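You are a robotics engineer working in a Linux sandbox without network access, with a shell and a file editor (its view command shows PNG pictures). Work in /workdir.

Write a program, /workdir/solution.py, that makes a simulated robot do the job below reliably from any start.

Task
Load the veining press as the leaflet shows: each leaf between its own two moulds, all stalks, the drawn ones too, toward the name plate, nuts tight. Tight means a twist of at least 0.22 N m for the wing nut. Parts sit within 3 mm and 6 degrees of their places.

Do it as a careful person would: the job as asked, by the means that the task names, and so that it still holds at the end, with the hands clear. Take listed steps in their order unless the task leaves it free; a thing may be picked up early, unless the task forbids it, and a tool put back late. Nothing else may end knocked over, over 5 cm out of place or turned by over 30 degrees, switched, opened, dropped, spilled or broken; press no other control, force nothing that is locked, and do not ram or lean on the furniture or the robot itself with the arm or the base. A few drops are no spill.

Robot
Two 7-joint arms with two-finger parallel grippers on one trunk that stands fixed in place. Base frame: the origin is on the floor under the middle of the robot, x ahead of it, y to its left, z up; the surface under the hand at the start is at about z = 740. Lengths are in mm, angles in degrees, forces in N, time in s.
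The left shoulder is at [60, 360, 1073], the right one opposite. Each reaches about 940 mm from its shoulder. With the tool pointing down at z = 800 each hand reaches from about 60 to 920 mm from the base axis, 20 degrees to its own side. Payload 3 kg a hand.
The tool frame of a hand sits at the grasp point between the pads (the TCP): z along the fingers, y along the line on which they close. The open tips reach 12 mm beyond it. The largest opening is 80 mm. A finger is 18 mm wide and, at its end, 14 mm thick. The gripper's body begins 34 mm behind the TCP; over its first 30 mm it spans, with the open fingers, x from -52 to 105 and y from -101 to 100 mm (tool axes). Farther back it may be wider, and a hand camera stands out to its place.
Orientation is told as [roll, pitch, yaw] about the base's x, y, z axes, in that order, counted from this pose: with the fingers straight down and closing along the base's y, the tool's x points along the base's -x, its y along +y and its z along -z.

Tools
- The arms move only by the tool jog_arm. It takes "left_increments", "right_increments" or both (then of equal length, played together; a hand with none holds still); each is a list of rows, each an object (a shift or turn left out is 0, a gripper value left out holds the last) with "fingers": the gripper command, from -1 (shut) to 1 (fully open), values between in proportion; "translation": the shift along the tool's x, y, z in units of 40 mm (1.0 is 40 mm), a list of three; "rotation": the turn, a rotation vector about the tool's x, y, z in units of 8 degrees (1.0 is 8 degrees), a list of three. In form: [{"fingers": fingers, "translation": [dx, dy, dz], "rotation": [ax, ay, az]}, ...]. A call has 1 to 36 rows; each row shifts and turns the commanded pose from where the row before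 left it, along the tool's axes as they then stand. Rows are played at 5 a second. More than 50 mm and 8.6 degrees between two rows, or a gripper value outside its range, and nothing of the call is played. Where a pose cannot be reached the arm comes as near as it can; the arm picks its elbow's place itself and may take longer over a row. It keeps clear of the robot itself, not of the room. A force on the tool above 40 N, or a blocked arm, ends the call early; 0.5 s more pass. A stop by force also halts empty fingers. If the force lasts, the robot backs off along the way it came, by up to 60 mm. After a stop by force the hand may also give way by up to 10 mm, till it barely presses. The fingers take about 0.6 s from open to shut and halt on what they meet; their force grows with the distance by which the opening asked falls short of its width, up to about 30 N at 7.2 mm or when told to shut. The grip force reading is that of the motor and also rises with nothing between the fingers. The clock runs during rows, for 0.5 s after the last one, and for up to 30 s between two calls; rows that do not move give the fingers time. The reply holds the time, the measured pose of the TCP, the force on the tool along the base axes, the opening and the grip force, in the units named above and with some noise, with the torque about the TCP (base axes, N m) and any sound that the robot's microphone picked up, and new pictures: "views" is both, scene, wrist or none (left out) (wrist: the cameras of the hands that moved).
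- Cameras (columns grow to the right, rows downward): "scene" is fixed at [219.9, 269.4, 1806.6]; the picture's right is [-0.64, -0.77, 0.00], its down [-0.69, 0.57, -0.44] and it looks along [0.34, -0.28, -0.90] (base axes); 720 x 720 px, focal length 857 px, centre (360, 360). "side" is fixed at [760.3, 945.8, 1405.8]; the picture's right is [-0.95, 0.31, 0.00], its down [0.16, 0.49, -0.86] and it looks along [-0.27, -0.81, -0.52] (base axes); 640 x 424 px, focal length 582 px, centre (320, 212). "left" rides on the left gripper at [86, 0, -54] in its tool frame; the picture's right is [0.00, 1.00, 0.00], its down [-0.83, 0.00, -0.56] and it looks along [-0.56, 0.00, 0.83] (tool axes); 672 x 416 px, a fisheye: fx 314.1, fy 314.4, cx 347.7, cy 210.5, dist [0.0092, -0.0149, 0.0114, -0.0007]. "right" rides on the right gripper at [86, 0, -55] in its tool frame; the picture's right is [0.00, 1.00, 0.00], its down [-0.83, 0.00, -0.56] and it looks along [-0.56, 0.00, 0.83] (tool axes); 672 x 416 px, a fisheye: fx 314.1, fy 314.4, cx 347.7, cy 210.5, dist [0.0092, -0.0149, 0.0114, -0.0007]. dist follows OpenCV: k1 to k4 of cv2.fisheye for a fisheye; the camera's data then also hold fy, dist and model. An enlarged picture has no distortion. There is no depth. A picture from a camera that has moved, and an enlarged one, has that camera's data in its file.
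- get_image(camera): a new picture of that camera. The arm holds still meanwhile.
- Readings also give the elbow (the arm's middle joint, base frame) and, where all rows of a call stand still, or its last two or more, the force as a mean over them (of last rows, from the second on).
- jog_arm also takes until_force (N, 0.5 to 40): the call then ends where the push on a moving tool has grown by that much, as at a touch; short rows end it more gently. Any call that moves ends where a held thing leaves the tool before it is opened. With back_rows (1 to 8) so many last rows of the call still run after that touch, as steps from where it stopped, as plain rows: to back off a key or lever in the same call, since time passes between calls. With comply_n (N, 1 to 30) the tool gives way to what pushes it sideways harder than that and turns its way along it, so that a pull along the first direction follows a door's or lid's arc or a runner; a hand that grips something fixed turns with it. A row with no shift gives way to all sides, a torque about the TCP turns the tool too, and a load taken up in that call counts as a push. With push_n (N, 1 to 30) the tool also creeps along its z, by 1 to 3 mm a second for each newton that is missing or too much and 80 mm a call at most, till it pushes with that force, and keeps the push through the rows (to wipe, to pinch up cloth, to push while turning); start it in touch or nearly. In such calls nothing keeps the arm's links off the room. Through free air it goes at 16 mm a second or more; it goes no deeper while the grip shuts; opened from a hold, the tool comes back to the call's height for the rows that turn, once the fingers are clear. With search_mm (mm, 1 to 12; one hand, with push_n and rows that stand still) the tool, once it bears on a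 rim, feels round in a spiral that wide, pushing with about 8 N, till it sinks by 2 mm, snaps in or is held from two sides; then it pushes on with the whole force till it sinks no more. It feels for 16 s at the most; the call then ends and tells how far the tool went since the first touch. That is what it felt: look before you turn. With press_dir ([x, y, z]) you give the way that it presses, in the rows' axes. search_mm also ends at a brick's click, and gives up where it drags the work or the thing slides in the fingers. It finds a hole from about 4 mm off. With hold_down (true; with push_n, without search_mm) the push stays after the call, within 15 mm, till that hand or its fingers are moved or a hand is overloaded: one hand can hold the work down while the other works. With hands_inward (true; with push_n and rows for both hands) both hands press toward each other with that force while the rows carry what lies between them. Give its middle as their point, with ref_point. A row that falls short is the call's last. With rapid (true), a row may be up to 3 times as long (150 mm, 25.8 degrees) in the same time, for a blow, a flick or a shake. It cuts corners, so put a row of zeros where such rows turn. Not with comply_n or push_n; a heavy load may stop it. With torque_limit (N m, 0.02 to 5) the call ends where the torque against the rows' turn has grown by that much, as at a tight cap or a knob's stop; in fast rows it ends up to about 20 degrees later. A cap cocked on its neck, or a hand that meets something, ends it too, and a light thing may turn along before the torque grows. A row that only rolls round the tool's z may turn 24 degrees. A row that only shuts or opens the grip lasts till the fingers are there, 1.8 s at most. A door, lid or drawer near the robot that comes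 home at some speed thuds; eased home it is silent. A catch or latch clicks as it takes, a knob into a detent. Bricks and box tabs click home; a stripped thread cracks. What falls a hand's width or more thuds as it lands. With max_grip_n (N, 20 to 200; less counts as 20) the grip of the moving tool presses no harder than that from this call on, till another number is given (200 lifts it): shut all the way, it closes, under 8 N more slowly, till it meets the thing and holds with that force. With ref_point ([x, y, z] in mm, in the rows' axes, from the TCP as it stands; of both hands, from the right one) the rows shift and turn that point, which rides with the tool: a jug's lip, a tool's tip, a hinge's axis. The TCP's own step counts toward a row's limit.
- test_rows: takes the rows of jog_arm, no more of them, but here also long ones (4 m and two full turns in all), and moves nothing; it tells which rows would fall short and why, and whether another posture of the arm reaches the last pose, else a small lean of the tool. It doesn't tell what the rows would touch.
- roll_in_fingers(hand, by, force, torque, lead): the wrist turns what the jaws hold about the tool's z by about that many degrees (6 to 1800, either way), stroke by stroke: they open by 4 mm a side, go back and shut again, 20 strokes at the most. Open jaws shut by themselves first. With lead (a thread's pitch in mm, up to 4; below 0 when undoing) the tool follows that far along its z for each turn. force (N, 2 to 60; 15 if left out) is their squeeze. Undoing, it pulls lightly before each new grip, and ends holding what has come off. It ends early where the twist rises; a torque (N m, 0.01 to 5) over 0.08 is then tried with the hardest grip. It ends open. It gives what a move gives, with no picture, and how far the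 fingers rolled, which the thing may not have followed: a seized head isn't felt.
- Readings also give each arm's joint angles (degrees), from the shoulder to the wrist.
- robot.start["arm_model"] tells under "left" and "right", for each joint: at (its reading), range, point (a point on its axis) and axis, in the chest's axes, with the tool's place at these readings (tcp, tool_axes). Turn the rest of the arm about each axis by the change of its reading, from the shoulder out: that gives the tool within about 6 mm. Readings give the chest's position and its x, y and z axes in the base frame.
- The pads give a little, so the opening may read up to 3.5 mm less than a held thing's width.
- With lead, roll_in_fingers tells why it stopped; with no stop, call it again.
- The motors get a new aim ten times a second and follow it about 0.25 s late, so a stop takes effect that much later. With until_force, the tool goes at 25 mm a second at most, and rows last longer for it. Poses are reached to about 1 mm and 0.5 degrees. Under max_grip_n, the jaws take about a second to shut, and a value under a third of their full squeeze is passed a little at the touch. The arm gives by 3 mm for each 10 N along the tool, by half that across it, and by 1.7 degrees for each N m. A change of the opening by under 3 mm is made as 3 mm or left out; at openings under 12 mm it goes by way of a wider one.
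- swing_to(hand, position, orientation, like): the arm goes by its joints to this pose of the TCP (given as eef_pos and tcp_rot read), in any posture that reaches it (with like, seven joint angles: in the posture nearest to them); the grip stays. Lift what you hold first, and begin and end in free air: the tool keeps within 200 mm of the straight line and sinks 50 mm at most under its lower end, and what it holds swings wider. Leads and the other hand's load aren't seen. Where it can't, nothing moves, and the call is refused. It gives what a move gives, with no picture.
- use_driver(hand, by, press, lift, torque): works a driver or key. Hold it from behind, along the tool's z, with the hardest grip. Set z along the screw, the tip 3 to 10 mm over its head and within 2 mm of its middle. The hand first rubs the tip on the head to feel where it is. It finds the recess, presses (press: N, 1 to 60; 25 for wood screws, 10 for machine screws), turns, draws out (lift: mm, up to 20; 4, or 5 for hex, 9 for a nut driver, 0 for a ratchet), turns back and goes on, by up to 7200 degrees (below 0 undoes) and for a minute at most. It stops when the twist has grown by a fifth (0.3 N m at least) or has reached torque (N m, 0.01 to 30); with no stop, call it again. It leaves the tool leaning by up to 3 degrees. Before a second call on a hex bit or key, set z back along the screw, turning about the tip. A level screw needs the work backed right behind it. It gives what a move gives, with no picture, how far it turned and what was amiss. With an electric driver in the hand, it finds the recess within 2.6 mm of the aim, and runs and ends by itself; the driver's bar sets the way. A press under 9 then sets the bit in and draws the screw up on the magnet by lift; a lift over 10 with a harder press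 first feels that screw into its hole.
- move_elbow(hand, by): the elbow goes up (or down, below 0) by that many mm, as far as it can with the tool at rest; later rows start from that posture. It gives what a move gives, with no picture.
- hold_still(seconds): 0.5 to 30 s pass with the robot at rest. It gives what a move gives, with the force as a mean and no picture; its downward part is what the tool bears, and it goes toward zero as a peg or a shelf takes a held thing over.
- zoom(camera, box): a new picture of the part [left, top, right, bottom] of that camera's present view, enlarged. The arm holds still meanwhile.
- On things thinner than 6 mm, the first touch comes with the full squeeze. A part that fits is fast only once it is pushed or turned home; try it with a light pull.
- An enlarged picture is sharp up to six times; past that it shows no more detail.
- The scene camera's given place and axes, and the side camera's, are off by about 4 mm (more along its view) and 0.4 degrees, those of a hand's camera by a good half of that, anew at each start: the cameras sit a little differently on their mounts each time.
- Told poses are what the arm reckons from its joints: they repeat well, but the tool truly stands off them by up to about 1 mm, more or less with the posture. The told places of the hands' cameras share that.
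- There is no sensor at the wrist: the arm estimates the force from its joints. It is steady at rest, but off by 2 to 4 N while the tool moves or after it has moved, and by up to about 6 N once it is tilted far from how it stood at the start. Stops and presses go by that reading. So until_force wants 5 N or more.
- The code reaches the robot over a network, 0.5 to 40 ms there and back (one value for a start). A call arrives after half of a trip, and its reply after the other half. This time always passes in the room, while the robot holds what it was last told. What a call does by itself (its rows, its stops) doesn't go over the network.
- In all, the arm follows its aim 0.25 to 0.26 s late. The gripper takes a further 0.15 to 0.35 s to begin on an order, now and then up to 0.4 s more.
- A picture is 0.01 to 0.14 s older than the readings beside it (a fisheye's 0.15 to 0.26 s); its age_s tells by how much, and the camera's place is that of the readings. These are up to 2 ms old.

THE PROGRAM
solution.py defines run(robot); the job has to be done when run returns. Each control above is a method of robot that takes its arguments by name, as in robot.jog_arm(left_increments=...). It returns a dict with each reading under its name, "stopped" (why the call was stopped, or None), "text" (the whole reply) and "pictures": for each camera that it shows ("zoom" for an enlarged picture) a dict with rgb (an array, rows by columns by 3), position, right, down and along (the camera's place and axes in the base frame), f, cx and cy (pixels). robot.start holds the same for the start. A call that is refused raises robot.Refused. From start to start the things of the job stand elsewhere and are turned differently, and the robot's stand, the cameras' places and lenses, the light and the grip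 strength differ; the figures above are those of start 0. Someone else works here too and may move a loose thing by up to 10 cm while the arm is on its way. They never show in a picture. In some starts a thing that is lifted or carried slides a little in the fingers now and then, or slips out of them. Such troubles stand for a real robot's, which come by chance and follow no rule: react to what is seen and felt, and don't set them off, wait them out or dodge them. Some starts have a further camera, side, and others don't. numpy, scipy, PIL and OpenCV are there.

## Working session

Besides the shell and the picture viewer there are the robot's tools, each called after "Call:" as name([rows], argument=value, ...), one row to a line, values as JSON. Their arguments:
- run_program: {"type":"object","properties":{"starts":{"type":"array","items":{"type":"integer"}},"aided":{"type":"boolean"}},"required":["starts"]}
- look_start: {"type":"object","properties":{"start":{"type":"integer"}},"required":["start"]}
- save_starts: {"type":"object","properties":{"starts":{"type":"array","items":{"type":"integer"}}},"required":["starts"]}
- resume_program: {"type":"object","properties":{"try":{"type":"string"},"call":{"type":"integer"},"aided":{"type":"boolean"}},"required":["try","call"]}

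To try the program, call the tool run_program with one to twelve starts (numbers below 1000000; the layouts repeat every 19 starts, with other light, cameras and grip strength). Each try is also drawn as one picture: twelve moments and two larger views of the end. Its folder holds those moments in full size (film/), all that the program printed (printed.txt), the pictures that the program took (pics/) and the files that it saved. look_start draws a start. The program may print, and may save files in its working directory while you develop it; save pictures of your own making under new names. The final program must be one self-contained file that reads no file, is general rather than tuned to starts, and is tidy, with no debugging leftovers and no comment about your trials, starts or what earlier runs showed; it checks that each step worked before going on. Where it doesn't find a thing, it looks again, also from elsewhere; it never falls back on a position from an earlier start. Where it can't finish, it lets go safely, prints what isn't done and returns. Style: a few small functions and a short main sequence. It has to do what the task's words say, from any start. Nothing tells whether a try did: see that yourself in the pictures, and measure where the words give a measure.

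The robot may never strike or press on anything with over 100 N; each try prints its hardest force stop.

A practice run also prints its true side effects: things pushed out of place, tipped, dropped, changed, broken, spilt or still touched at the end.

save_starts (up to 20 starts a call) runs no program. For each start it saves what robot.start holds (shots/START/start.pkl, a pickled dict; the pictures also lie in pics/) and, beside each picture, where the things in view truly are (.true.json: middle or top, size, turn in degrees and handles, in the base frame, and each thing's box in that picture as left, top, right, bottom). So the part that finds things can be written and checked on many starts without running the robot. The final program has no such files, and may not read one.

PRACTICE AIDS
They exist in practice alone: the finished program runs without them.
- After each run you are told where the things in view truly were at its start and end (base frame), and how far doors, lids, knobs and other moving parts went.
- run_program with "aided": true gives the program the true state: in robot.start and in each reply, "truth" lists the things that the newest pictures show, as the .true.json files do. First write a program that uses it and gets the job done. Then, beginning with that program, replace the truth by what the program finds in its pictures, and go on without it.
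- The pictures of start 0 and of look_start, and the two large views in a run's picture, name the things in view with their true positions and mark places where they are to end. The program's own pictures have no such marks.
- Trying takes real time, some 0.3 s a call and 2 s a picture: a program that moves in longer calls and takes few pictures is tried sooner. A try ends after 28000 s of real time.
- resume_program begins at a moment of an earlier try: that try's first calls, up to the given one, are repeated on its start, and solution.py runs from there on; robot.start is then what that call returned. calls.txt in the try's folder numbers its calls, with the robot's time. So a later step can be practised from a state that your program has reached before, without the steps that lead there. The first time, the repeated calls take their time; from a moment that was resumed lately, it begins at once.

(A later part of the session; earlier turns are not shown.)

View /tmp/m0.png

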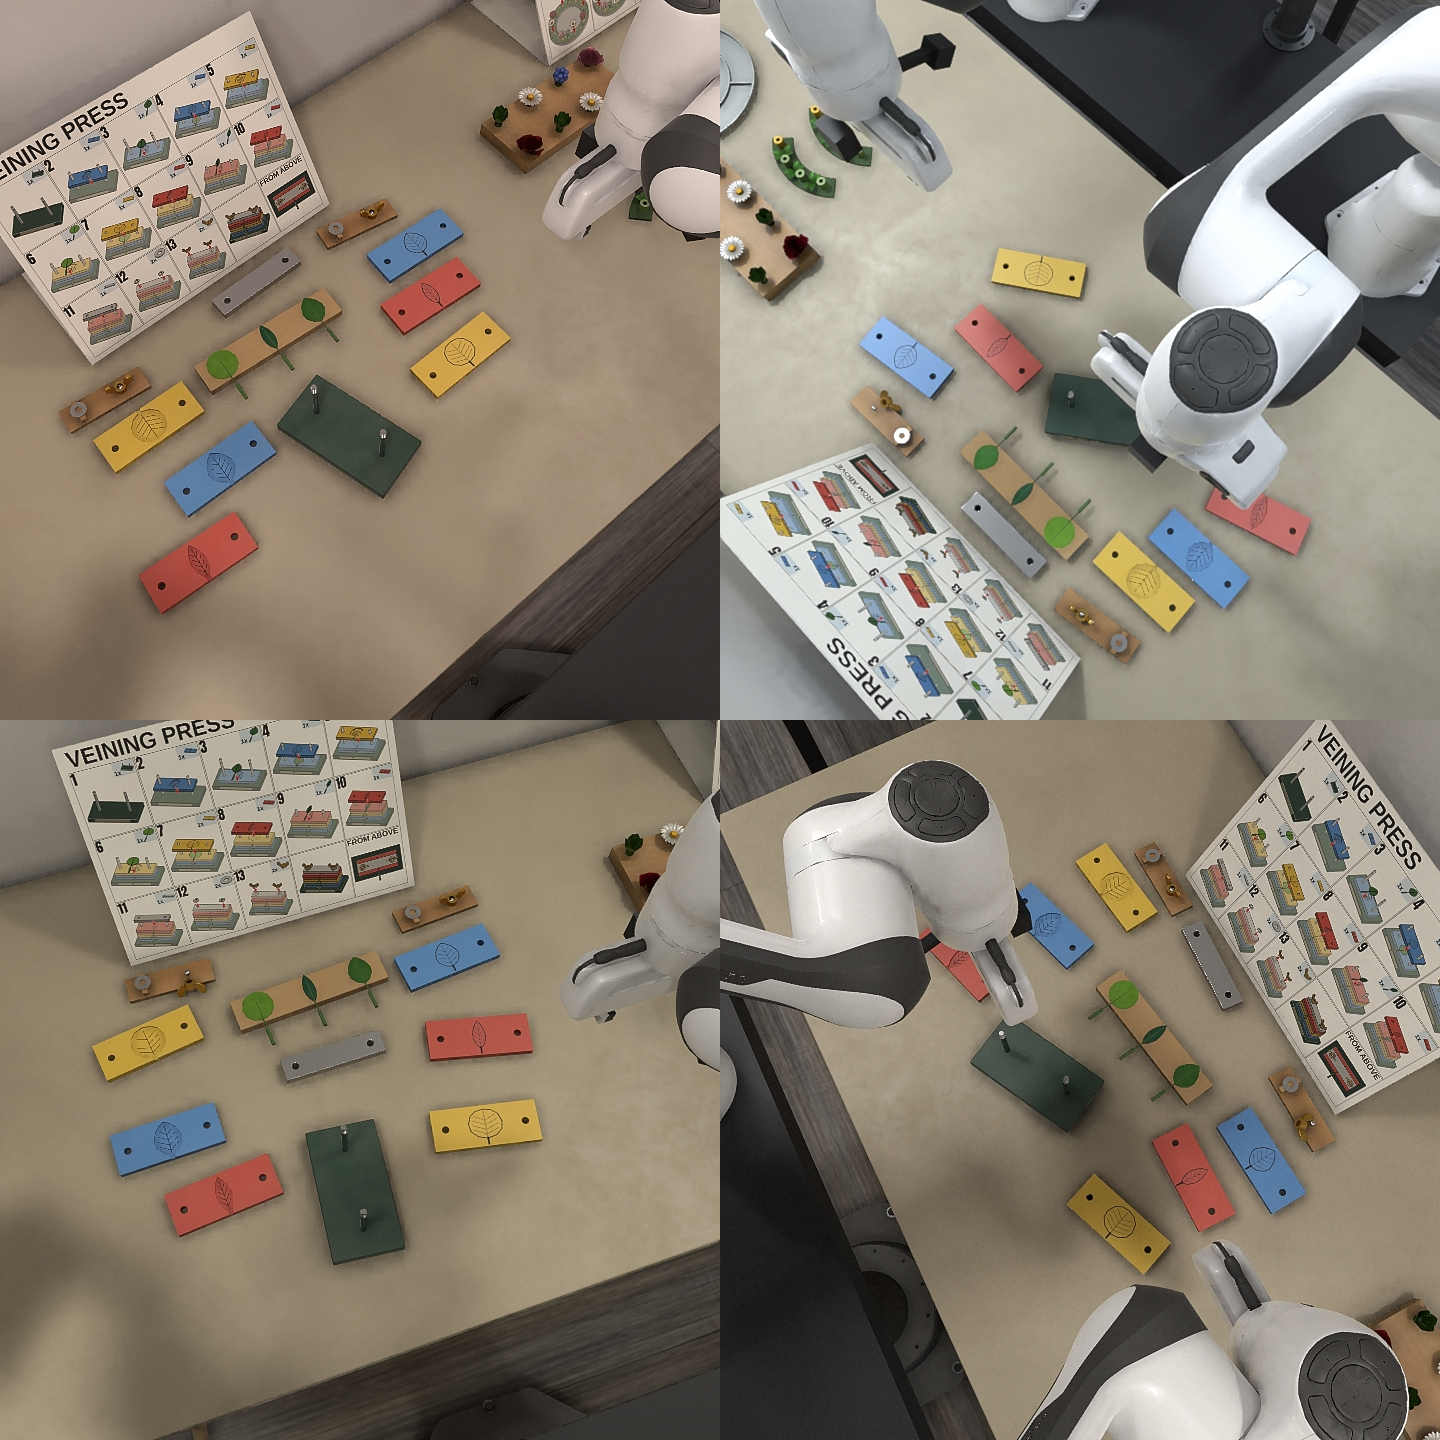

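View /tmp/m1.png

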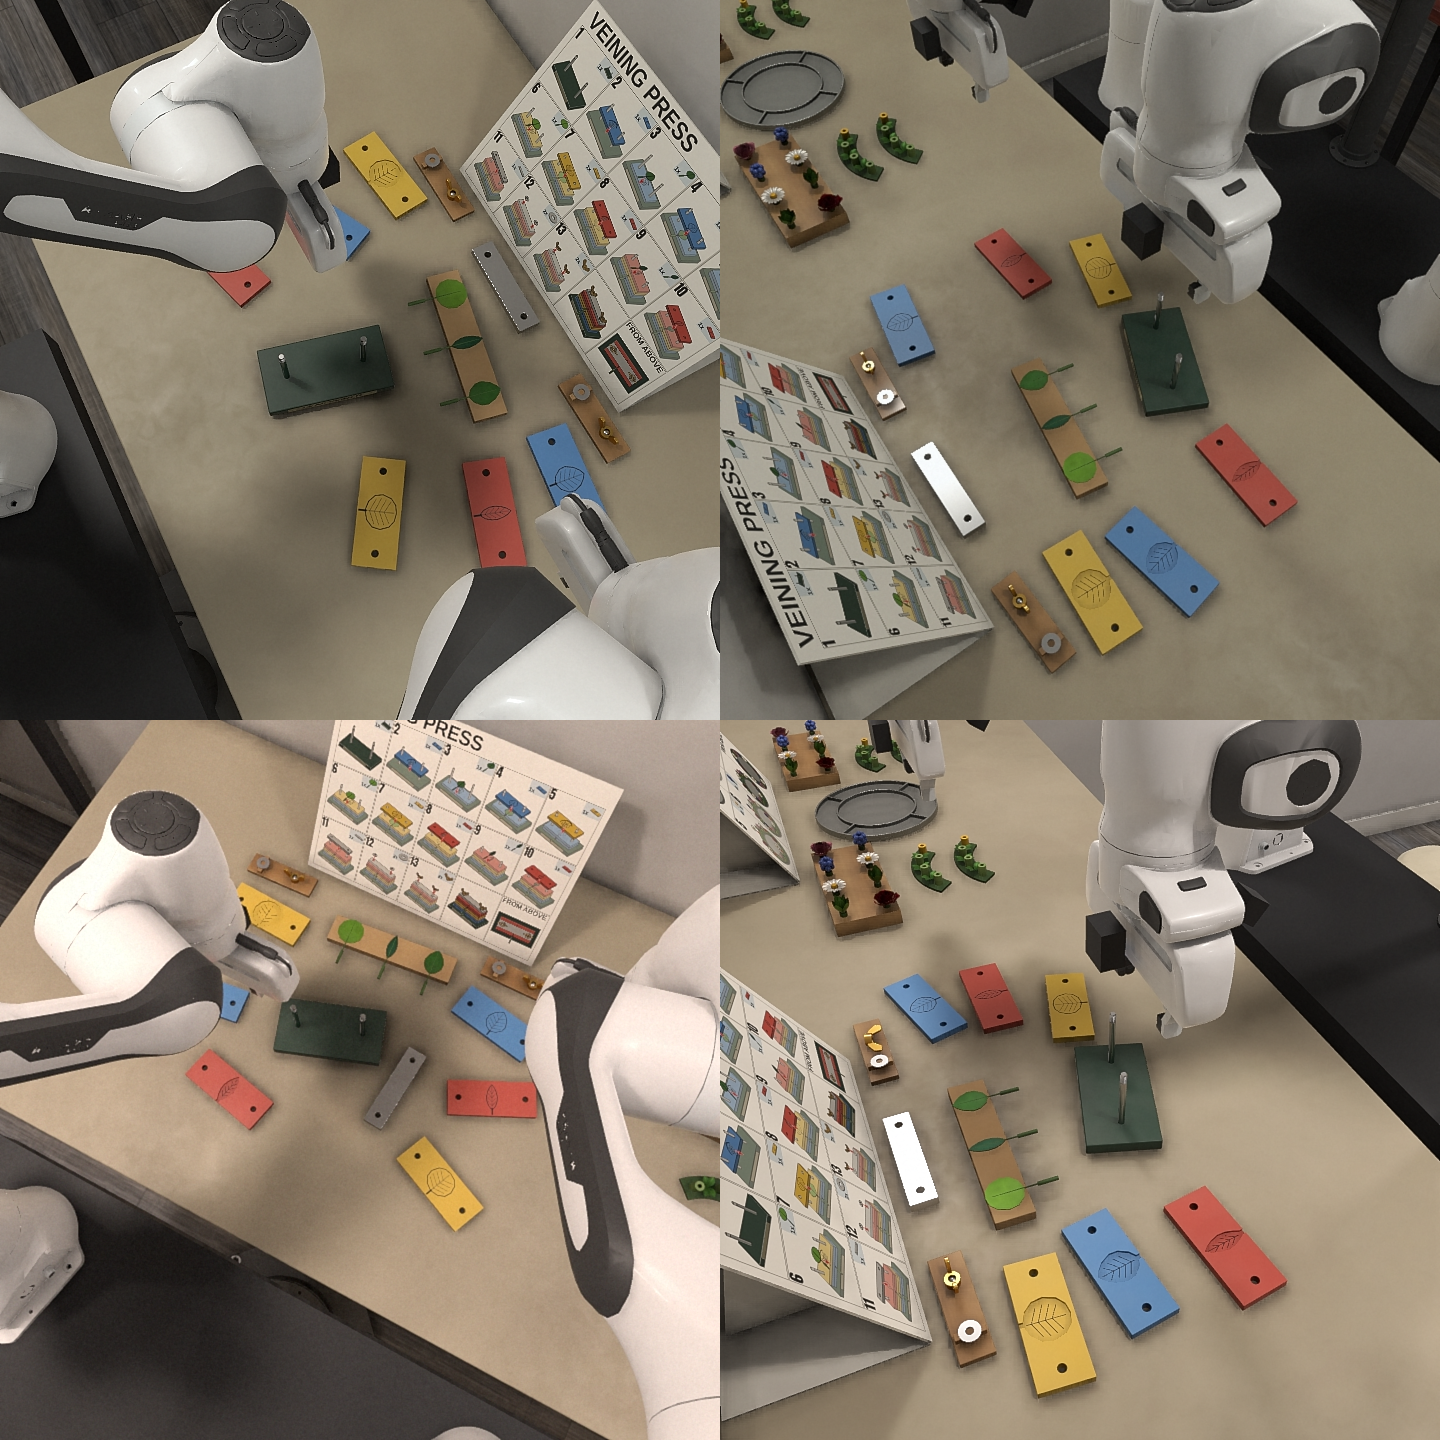

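```bash
cd /workdir; cat > t2.py <<'E'
import pickle,json,glob,numpy as np
for s in range(19):
    th={}
    for f in glob.glob(f'shots/{s}/pics/*.true.json'):
        for t in json.load(open(f))['things']:
            th[(t['name'],tuple(t['centre']))]=t
    print('---',s)
    out=[]
    for k in sorted(th):
        t=th[k]
        n=t['name']
        if 'nut' in n or 'base' in n or 'washer' in n or 'bar' in n or t['tilt']: out.append(f"{n[-4:]} {[int(x) for x in t['centre']]} y{t['yaw']:.0f} t{t['tilt']}")
    print('  ',' | '.join(out))
    out=[]
    for k in sorted(th):
        t=th[k]
        n=t['name']
        if 'mould' in n or 'willow' in n: out.append(f"{''.join(w[0] for w in n.split())} {int(t['centre'][0])},{int(t['centre'][1])} y{t['yaw']:.0f}")
    print('  ',' | '.join(out), '| others', sorted({k[0] for k in th if not any(w in k[0] for w in ['mould','leaf','nut','washer','press'])}))
E
python3 t2.py
```

```text
--- 0
    bar [814, -20, 746] y-89 t0 | base [546, 26, 789] y16 t0 | sher [798, 283, 757] y-95 t0 | sher [808, -161, 757] y-100 t0 |  nut [793, 222, 759] y-95 t0 |  nut [798, -221, 759] y-100 t0
   blm 617,183 y-91 | bum 718,-238 y-92 | rlm 534,273 y-94 | rum 639,-199 y-94 | wwl 708,24 y-94 | ylm 724,222 y89 | yum 542,-169 y-89 | others ['red rose pick']
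--- 1
    bar [757, 250, 746] y-90 t0 | base [530, 234, 789] y125 t0 | sher [747, 462, 757] y-82 t0 | sher [761, 47, 757] y-88 t0 |  nut [741, -6, 750] y-93 t151 |  nut [756, 402, 759] y-82 t0
   blm 590,466 y-89 | bum 678,-39 y-82 | rlm 488,487 y-73 | rum 572,49 y-92 | wwl 680,230 y-90 | ylm 666,432 y-88 | yum 445,9 y-57 | others ['cork block']
--- 2
    bar [684, 129, 746] y-90 t0 | base [500, 162, 789] y-6 t0 | sher [856, -46, 757] y-86 t0 | sher [867, 343, 757] y-91 t0 |  nut [842, 282, 750] y-96 t151 |  nut [861, -107, 759] y-86 t0
   blm 641,365 y-89 | bum 778,-69 y-84 | rlm 547,317 y-85 | rum 649,-65 y-103 | wwl 768,128 y-86 | ylm 782,357 y-81 | yum 527,-26 y-101 | others ['red rose pick']
--- 3
    bar [811, 174, 746] y-93 t0 | base [511, 146, 789] y117 t0 | sher [816, -34, 757] y-90 t0 | sher [816, 366, 757] y-90 t0 |  nut [803, -93, 754] y44 t116 |  nut [816, 305, 759] y-90 t0
   blm 627,341 y-74 | bum 728,-106 y-87 | rlm 492,355 y-74 | rum 634,-83 y-91 | wwl 664,115 y-81 | ylm 746,350 y-84 | yum 514,-91 y-69 | others ['red rose pick']
--- 4
    bar [760, 246, 746] y-92 t0 | base [481, 254, 789] y-15 t0 | sher [766, 66, 757] y-90 t0 | sher [766, 466, 757] y-90 t0 |  nut [766, 5, 759] y-90 t0 |  nut [766, 405, 759] y-90 t0
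   blm 579,461 y-64 | bum 690,-24 y-98 | rlm 428,466 y-74 | rum 584,-16 y-110 | wwl 650,202 y-102 | ylm 696,483 y-84 | yum 456,53 y-124 | others ['cork block']
--- 5
    bar [759, 157, 746] y-89 t0 | base [406, 161, 789] y65 t0 | sher [755, 394, 757] y-86 t0 | sher [765, -6, 757] y-93 t0 |  nut [760, 333, 759] y-86 t0 |  nut [762, -67, 759] y-93 t0
   blm 590,388 y-79 | bum 687,-114 y-99 | rlm 427,361 y-90 | rum 486,-123 y-87 | wwl 573,163 y-99 | ylm 681,369 y-93 | yum 380,-33 y-106 | others ['cork block']
--- 6
    bar [509, -24, 746] y175 t0 | base [545, 110, 789] y109 t0 | sher [760, 355, 757] y-88 t0 | sher [766, -84, 757] y-90 t0 |  nut [761, 294, 759] y-88 t0 |  nut [766, -145, 759] y-90 t0
   blm 509,326 y-83 | bum 680,-119 y-102 | rlm 389,208 y-103 | rum 563,-165 y-65 | wwl 702,86 y-85 | ylm 683,305 y-93 | yum 407,-149 y-114 | others ['red rose pick']
--- 7
    bar [768, 130, 746] y-90 t0 | base [508, 131, 789] y-108 t0 | sher [766, -34, 757] y-90 t0 | sher [766, 366, 757] y-90 t0 |  nut [764, -81, 756] y-103 t90 |  nut [766, 305, 759] y-90 t0
   blm 605,353 y-82 | bum 683,-132 y-75 | rlm 491,368 y-82 | rum 591,-118 y-92 | wwl 661,151 y-92 | ylm 693,378 y85 | yum 495,-56 y-106 | others ['red rose pick']
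--- 8
    bar [765, 160, 746] y-90 t0 | base [510, 120, 789] y-7 t0 | sher [766, -34, 757] y-90 t0 | sher [766, 366, 757] y-90 t0 |  nut [761, 285, 754] y138 t116 |  nut [766, -95, 759] y-90 t0
   blm 577,391 y-112 | bum 693,-152 y-83 | rlm 450,347 y88 | rum 590,-127 y-76 | wwl 674,131 y-99 | ylm 686,390 y-83 | yum 437,-58 y-72 | others ['cork block']
--- 9
    bar [812, 115, 746] y-93 t0 | base [533, 173, 789] y-137 t0 | sher [814, 306, 757] y-89 t0 | sher [816, -34, 757] y-90 t0 |  nut [799, -115, 753] y-42 t130 |  nut [815, 245, 759] y-89 t0
   blm 636,401 y-78 | bum 727,-121 y100 | rlm 520,368 y-115 | rum 624,-58 y-79 | wwl 700,147 y-93 | ylm 727,358 y-95 | yum 524,-11 y-85 | others ['red rose pick']
--- 10
    bar [815, 196, 746] y-90 t0 | base [518, 235, 789] y-29 t0 | sher [816, 16, 757] y-90 t0 | sher [816, 416, 757] y-90 t0 |  nut [816, -45, 759] y-90 t0 |  nut [816, 355, 759] y-90 t0
   blm 625,443 y-69 | bum 738,-52 y-83 | rlm 438,411 y120 | rum 649,-36 y-85 | wwl 715,230 y-100 | ylm 749,435 y-94 | yum 539,-8 y-60 | others ['cork block']
--- 11
    bar [760, 53, 746] y-86 t0 | base [382, 96, 789] y-168 t0 | sher [746, 394, 757] y-91 t0 | sher [766, -84, 757] y-90 t0 |  nut [745, 333, 759] y-91 t0 |  nut [766, -145, 759] y-90 t0
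   blm 568,345 y-83 | bum 692,-152 y-82 | rlm 470,271 y-82 | rum 579,-28 y-102 | wwl 679,85 y-89 | ylm 667,357 y-91 | yum 462,-116 y-118 | others ['cork block']
--- 12
    bar [810, 232, 746] y-93 t0 | base [521, 222, 789] y156 t0 | sher [816, 66, 757] y-90 t0 | sher [816, 466, 757] y-90 t0 |  nut [816, 5, 759] y-90 t0 |  nut [816, 405, 759] y-90 t0
   blm 633,483 y-78 | bum 734,-5 y-97 | rlm 526,440 y-108 | rum 573,-34 y-73 | wwl 699,235 y-104 | ylm 730,431 y-80 | yum 440,12 y-75 | others ['cork block']
--- 13
    bar [857, 79, 746] y-87 t0 | base [575, 67, 789] y67 t0 | sher [857, 372, 757] y-84 t0 | sher [860, -153, 757] y-98 t0 |  nut [852, -213, 759] y-98 t0 |  nut [863, 312, 759] y-84 t0
   blm 661,300 y-121 | bum 776,-159 y-92 | rlm 548,293 y-83 | rum 699,-149 y-88 | wwl 735,52 y-105 | ylm 780,347 y-91 | yum 586,-149 y-74 | others ['cork block']
--- 14
    bar [762, 37, 746] y-92 t0 | base [540, -7, 789] y71 t0 | sher [757, -150, 757] y-91 t0 | sher [760, 285, 757] y-87 t0 |  nut [744, -214, 754] y83 t116 |  nut [762, 224, 759] y-87 t0
   blm 584,268 y-97 | bum 669,-164 y-95 | rlm 419,250 y-58 | rum 563,-233 y-91 | wwl 680,30 y-90 | ylm 682,251 y-88 | yum 463,-194 y-76 | others ['cork block']
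--- 15
    bar [760, 86, 746] y-96 t0 | base [393, 114, 789] y-169 t0 | sher [754, -96, 757] y-93 t0 | sher [765, 301, 757] y-91 t0 |  nut [752, -157, 759] y-93 t0 |  nut [752, 264, 753] y161 t130
   blm 570,210 y-100 | bum 682,-189 y-90 | rlm 429,320 y-99 | rum 598,-128 y-96 | wwl 676,91 y-91 | ylm 682,333 y-90 | yum 485,-160 y-84 | others ['red rose pick']
--- 16
    bar [757, 135, 746] y-88 t0 | base [461, 181, 789] y179 t0 | sher [751, 21, 757] y-89 t0 | sher [763, 450, 757] y-89 t0 |  nut [752, -40, 759] y-89 t0 |  nut [763, 389, 759] y-89 t0
   blm 571,356 y-108 | bum 679,-16 y-94 | rlm 452,371 y-114 | rum 580,24 y-78 | wwl 680,180 y-90 | ylm 694,395 y-94 | yum 477,-39 y-103 | others ['red rose pick']
--- 17
    bar [813, 113, 746] y-86 t0 | base [508, 44, 789] y-143 t0 | sher [804, 309, 757] y-88 t0 | sher [816, -84, 757] y-90 t0 |  nut [808, 264, 755] y83 t101 |  nut [816, -145, 759] y-90 t0
   blm 651,305 y-101 | bum 735,-174 y-105 | rlm 420,267 y-68 | rum 637,-154 y-98 | wwl 683,97 y-80 | ylm 736,317 y-89 | yum 547,-152 y-94 | others ['cork block']
--- 18
    bar [759, 92, 746] y-87 t0 | base [386, 148, 789] y-13 t0 | sher [766, -84, 757] y-90 t0 | sher [766, 316, 757] y-90 t0 |  nut [766, -145, 759] y-90 t0 |  nut [766, 255, 759] y-90 t0
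   blm 615,276 y-85 | bum 693,-128 y-96 | rlm 476,300 y-63 | rum 541,-162 y-69 | wwl 642,82 y-103 | ylm 699,297 y-86 | yum 373,-74 y-73 | others ['red rose pick']
```

```bash
cd /workdir; mkdir -p dev; cat > dev/base.py <<'E'
import numpy as np, cv2, pickle, json
from scipy.spatial.transform import Rotation as Rot
FLIP = np.diag([-1.0, 1.0, -1.0])
def Rz(a): return Rot.from_euler('z', a, degrees=True).as_matrix()
def tool(yaw, pitch=0, roll=0): return Rot.from_euler('xyz', [roll, pitch, yaw], degrees=True).as_matrix() @ FLIP
class Arm:
    def __init__(s, robot, side):
        s.r, s.side = robot, side
        s.upd(robot.start)
    def upd(s, d):
        s.d = d
        s.p = np.array(d[s.side + '_eef_pos'], float)
        s.R = Rot.from_euler('xyz', d[s.side + '_tcp_rot'], degrees=True).as_matrix() @ FLIP
        return d
    def rows(s, p0, R0, p, R, step=40, ang=8):
        rv = Rot.from_matrix(R0.T @ R).as_rotvec()
        n = max(1, int(np.ceil(max(np.linalg.norm(p - p0) / step, np.degrees(np.linalg.norm(rv)) / ang))))
        out = []
        for i in range(n):
            Ri = R0 @ Rot.from_rotvec(rv * i / n).as_matrix()
            out.append({'translation': list(Ri.T @ (p - p0) / n / 40), 'rotation': list(np.degrees(rv) / n / 8)})
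        return out
    def jog(s, rows, **k):
        for i in range(0, len(rows), 36):
            s.upd(s.r.jog_arm(**{s.side + '_increments': rows[i:i + 36]}, **k))
            if s.d['stopped']: print('STOP', s.d['stopped']); break
        return s.d
    def go(s, p, R=None, step=40, **k):
        R = s.R if R is None else R
        return s.jog(s.rows(s.p, s.R, np.array(p, float), R, step) + [{}], **k)
    def grip(s, w, **k):
        return s.jog([{'fingers': w / 40 - 1}] * 2, **k)
def truth(d, name):
    return [t for t in d['truth'] if name in t['name']]
def save(name, pic):
    pickle.dump(pic, open(name + '.pkl', 'wb'))
E
cat dev/base.py > solution.py; cat >> solution.py <<'E'
def run(robot):
    print(robot.start['truth'] if not isinstance(robot.start['truth'],list) else robot.start['truth'][:3])
    L, R = Arm(robot,'left'), Arm(robot,'right')
    for box in [(0,130,170,300),(120,10,290,180),(40,200,210,370),(160,130,330,300)]:
        d=robot.zoom(camera='scene', box=list(box))
    print(d['text'], {k:(v if k!='rgb' else v.shape) for k,v in d['pictures']['zoom'].items()})
    d=R.go([700,0,1000], tool(0,-20))
    print(d['text'])
    d=robot.get_image(camera='right')
    print(d['text'])
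    for box in [(200,100,500,400),(250,200,450,400)]:
        d=robot.zoom(camera='right', box=list(box))
    print(d['text'], {k:(v if k!='rgb' else v.shape) for k,v in d['pictures']['zoom'].items()})
    d=R.go([560,-130,900], tool(0,0))
    d=R.go([540,-90,880], tool(90,0))
    print(d['text'])
    d=robot.get_image(camera='right')
    d=robot.zoom(camera='right', box=[200,100,500,300])
    d=R.go([540,-90,1000], tool(0,0))
    d=R.go([540,-250,1000], tool(0,0))
    d=L.go([540,300,1000], tool(0,0))
    d=L.go([540,140,880], tool(-90,0))
    d=robot.get_image(camera='left')
    d=robot.zoom(camera='left', box=[200,100,500,300])
E
```

```text
(no output)
```

Call:
run_program(starts=[0], aided=true)

```text
start 0: the program ran to its end; ended at 18 s after 18 calls; force stops 0; side effects: none; picture: runs/002_start0/film.png
truly, at the start (base frame, mm): veining press base middle [546.0, 26.0, 789.0], turned 16.0 degrees; blue lower mould middle [617.0, 183.0, 745.0], turned -91.0 degrees; wired rose leaf middle [703.0, -50.0, 755.0], turned -94.0 degrees; blue upper mould middle [718.0, -238.0, 745.0], turned -92.0 degrees; yellow lower mould middle [724.0, 222.0, 745.0], turned 89.0 degrees; wired round leaf middle [713.0, 98.0, 755.0], turned -94.0 degrees; yellow upper mould middle [542.0, -169.0, 745.0], turned -89.0 degrees; red lower mould middle [534.0, 273.0, 745.0], turned -94.0 degrees; wired willow leaf middle [708.0, 24.0, 755.0], turned -94.0 degrees; red upper mould middle [639.0, -199.0, 745.0], turned -94.0 degrees; press bar middle [814.0, -20.0, 746.0], turned -89.0 degrees; washer middle [798.0, 283.0, 757.0], turned -95.0 degrees; washer middle [808.0, -161.0, 757.0], turned -100.0 degrees; wing nut middle [793.0, 222.0,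 759.0], turned -95.0 degrees; wing nut middle [798.0, -221.0, 759.0], turned -100.0 degrees; red rose pick middle [727.0, -477.0, 769.0], turned -90.0 degrees
truly, at the end (base frame, mm): veining press base middle [546.0, 26.0, 789.0], turned 16.0 degrees; blue lower mould middle [617.0, 183.0, 745.0], turned -91.0 degrees; wired rose leaf middle [703.0, -50.0, 755.0], turned -94.0 degrees; blue upper mould middle [718.0, -238.0, 745.0], turned -92.0 degrees; yellow lower mould middle [724.0, 222.0, 745.0], turned 89.0 degrees; wired round leaf middle [713.0, 98.0, 755.0], turned -94.0 degrees; yellow upper mould middle [542.0, -169.0, 745.0], turned -89.0 degrees; red lower mould middle [534.0, 273.0, 745.0], turned -94.0 degrees; wired willow leaf middle [708.0, 24.0, 755.0], turned -94.0 degrees; red upper mould middle [639.0, -199.0, 745.0], turned -94.0 degrees; press bar middle [814.0, -20.0, 746.0], turned -89.0 degrees; washer middle [798.0, 283.0, 757.0], turned -95.0 degrees; washer middle [808.0, -161.0, 757.0], turned -100.0 degrees; wing nut middle [793.0, 222.0, 759.0], turned -95.0 degrees; wing nut middle [798.0, -221.0, 759.0], turned -100.0 degrees; cork block middle [726.0, 23.0, 747.0], turned -94.0 degrees
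, 789.0], 'size': [170.0, 90.0, 98.0], 'yaw': 16.0, 'tilt': 0, 'foot_top_z': [740.0, 838.0]}, {'name': 'blue lower mould', 'centre': [617.0, 183.0, 745.0], 'size': [138.0, 56.0, 10.0], 'yaw': -91.0, 'tilt': 0, 'foot_top_z': [740.0, 750.0]}, {'name': 'wired rose leaf', 'centre': [703.0, -50.0, 755.0], 'size': [33.0, 84.0, 5.0], 'yaw': -94.0, 'tilt': 0, 'foot_top_z': [752.0, 757.0]}]
4.24 times; it has an f, cx and cy of its own {'position': array([ 219.9,  269.4, 1806.6]), 'right': array([-0.6351, -0.7724,  0.    ]), 'down': array([-0.6941,  0.5707, -0.4387]), 'along': array([ 0.3388, -0.2786, -0.8986]), 'f': 3629.4, 'cx': 847.1, 'cy': 974.1, 'age_s': 0.093, 'rgb': (720, 720, 3)}
time: 2.8
left_eef_pos: [414.6, 584.8, 1084.6]
left_tcp_rot: [0.0, 0.0, 0.0]
left_force: [-0.8, 1.2, 0.5]
left_ft_torque: [-0.01, -0.04, -0.08]
left_grip_width: 80.1
left_gripper_force: 0.1
left_joint angles: [-32.2, -22.8, -0.2, 140.4, 0.0, 62.4, -32.3]
left_elbow: [20.1, 335.2, 1396.0]
right_eef_pos: [700.2, 0.5, 999.1]
right_tcp_rot: [-0.1, -20.0, -0.1]
right_force: [-1.8, -1.0, -0.4]
right_ft_torque: [0.15, -0.26, 0.0]
right_grip_width: 80.1
right_gripper_force: 0.0
right_joint angles: [20.9, 29.2, 11.7, 94.0, -23.8, 42.3, 46.0]
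right_elbow: [264.0, -264.1, 1310.0]
right joints allow a turn about the tool's z of: [110.0, -270.0]
chest position: [-0.0, 0.0, 1073.0]
chest axes: [[1.0, 0.0001, 0.0], [-0.0001, 1.0, 0.0], [0.0, 0.0, 1.0]]
taken
2.83 times; it has an f, cx and cy of its own {'position': array([6.013e+02, 6.000e-01, 1.022e+03]), 'right': array([ 0.0019,  1.    , -0.0021]), 'down': array([5.846e-01, 6.000e-04, 8.114e-01]), 'along': array([ 0.8114, -0.0028, -0.5846]), 'f': 888.9, 'cx': 327.5, 'cy': 32.6, 'age_s': 0.193, 'rgb': (672, 672, 3)}
time: 7.9
left_eef_pos: [414.6, 584.7, 1084.5]
left_tcp_rot: [0.0, 0.0, 0.0]
left_force: [0.3, 1.1, 0.2]
left_ft_torque: [-0.04, -0.09, -0.05]
left_grip_width: 80.1
left_gripper_force: 0.0
left_joint angles: [-32.2, -22.8, -0.2, 140.4, 0.0, 62.4, -32.3]
left_elbow: [20.1, 335.2, 1396.0]
right_eef_pos: [541.0, -89.8, 879.8]
right_tcp_rot: [0.3, 0.0, 90.2]
right_force: [-0.7, -1.1, -0.9]
right_ft_torque: [0.26, -0.43, 0.09]
right_grip_width: 80.1
right_gripper_force: 0.0
right_joint angles: [-0.8, 20.0, 29.8, 126.4, -16.0, 37.4, -49.8]
right_elbow: [235.9, -321.0, 1345.1]
right joints allow a turn about the tool's z of: [180.0, -190.0]
chest position: [-0.0, 0.0, 1073.0]
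chest axes: [[1.0, 0.0, 0.0], [0.0, 1.0, 0.0], [0.0, 0.0, 1.0]]
```

```bash
cd /workdir; ls -R runs/002_start0; cat runs/002_start0/calls.txt; ls pics runs
```

```text
runs/002_start0:
calls.txt
film
film.png
pics
printed.txt
solution.py

runs/002_start0/film:
00_0s.png
01_0s.png
02_8s.png
03_8s.png
04_8s.png
05_8s.png
06_15s.png
07_15s.png
08_15s.png
09_15s.png
10_18s.png
11_18s.png

runs/002_start0/pics:
000_left.json
000_left.png
000_right.json
000_right.png
000_scene.json
000_scene.png
000_side.json
000_side.png
001_zoom.json
001_zoom.png
002_zoom.json
002_zoom.png
003_zoom.json
003_zoom.png
004_zoom.json
004_zoom.png
006_right.json
006_right.png
007_zoom.json
007_zoom.png
008_zoom.json
008_zoom.png
012_right.json
012_right.png
013_zoom.json
013_zoom.png
019_left.json
019_left.png
020_zoom.json
020_zoom.png
1 0.1 s zoom
2 0.1 s zoom
3 0.1 s zoom
4 0.1 s zoom
5 2.8 s jog_arm
6 2.8 s get_image
7 2.8 s zoom
8 2.9 s zoom
9 4.8 s jog_arm
10 7.9 s jog_arm
11 7.9 s get_image
12 7.9 s zoom
13 11.0 s jog_arm
14 12.6 s jog_arm
15 15.3 s jog_arm
16 18.4 s jog_arm
17 18.4 s get_image
18 18.4 s zoom
pics:

runs:
002_start0
```

View /workdir/runs/002_start0/film.png

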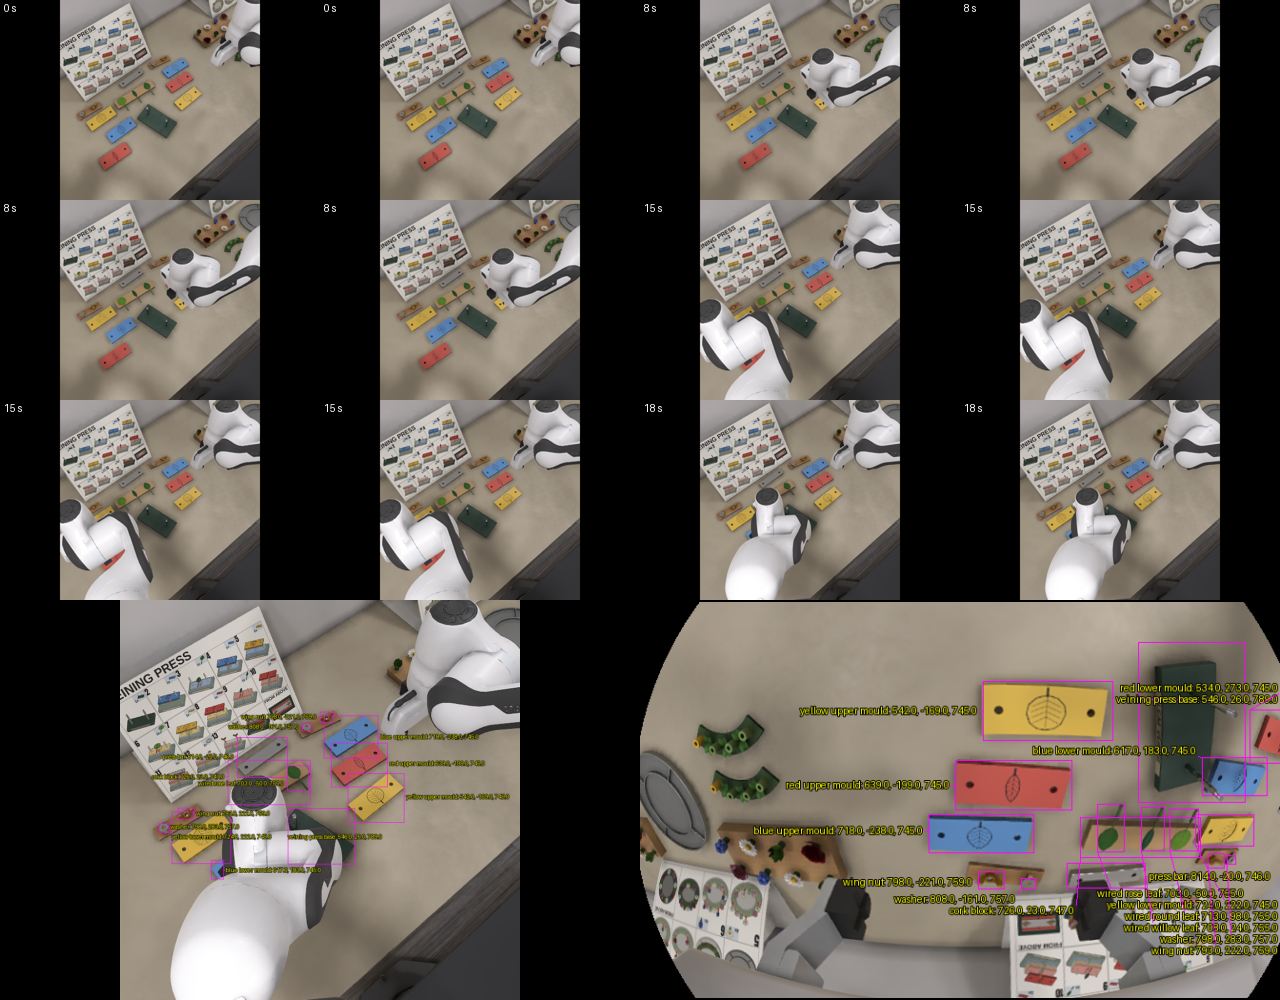

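```bash
cd /workdir; cat > dev/mont.py <<'E'
import sys
from PIL import Image, ImageDraw
def mont(out, files, cols=2, w=None):
    ims=[Image.open(f).convert('RGB') for f in files]
    if w: ims=[i.resize((w,int(i.height*w/i.width)),Image.LANCZOS) for i in ims]
    W=max(i.width for i in ims);H=max(i.height for i in ims)
    rows=(len(ims)+cols-1)//cols
    M=Image.new('RGB',(W*cols,H*rows))
    for k,i in enumerate(ims):
        ImageDraw.Draw(i).text((3,3),'/'.join(files[k].split('/')[-3:]),fill=(255,0,255))
        M.paste(i,(W*(k%cols),H*(k//cols)))
    M.save(out)
if __name__=='__main__':
    mont(sys.argv[1],sys.argv[4:],int(sys.argv[2]),int(sys.argv[3]) or None)
E
P=runs/002_start0/pics; python3 dev/mont.py /tmp/a.png 2 0 $P/00[1-4]_zoom.png;  python3 dev/mont.py /tmp/b.png 2 0 $P/006_right.png $P/008_zoom.png $P/012_right.png $P/013_zoom.png $P/019_left.png $P/020_zoom.png
```

```text
(no output)
```

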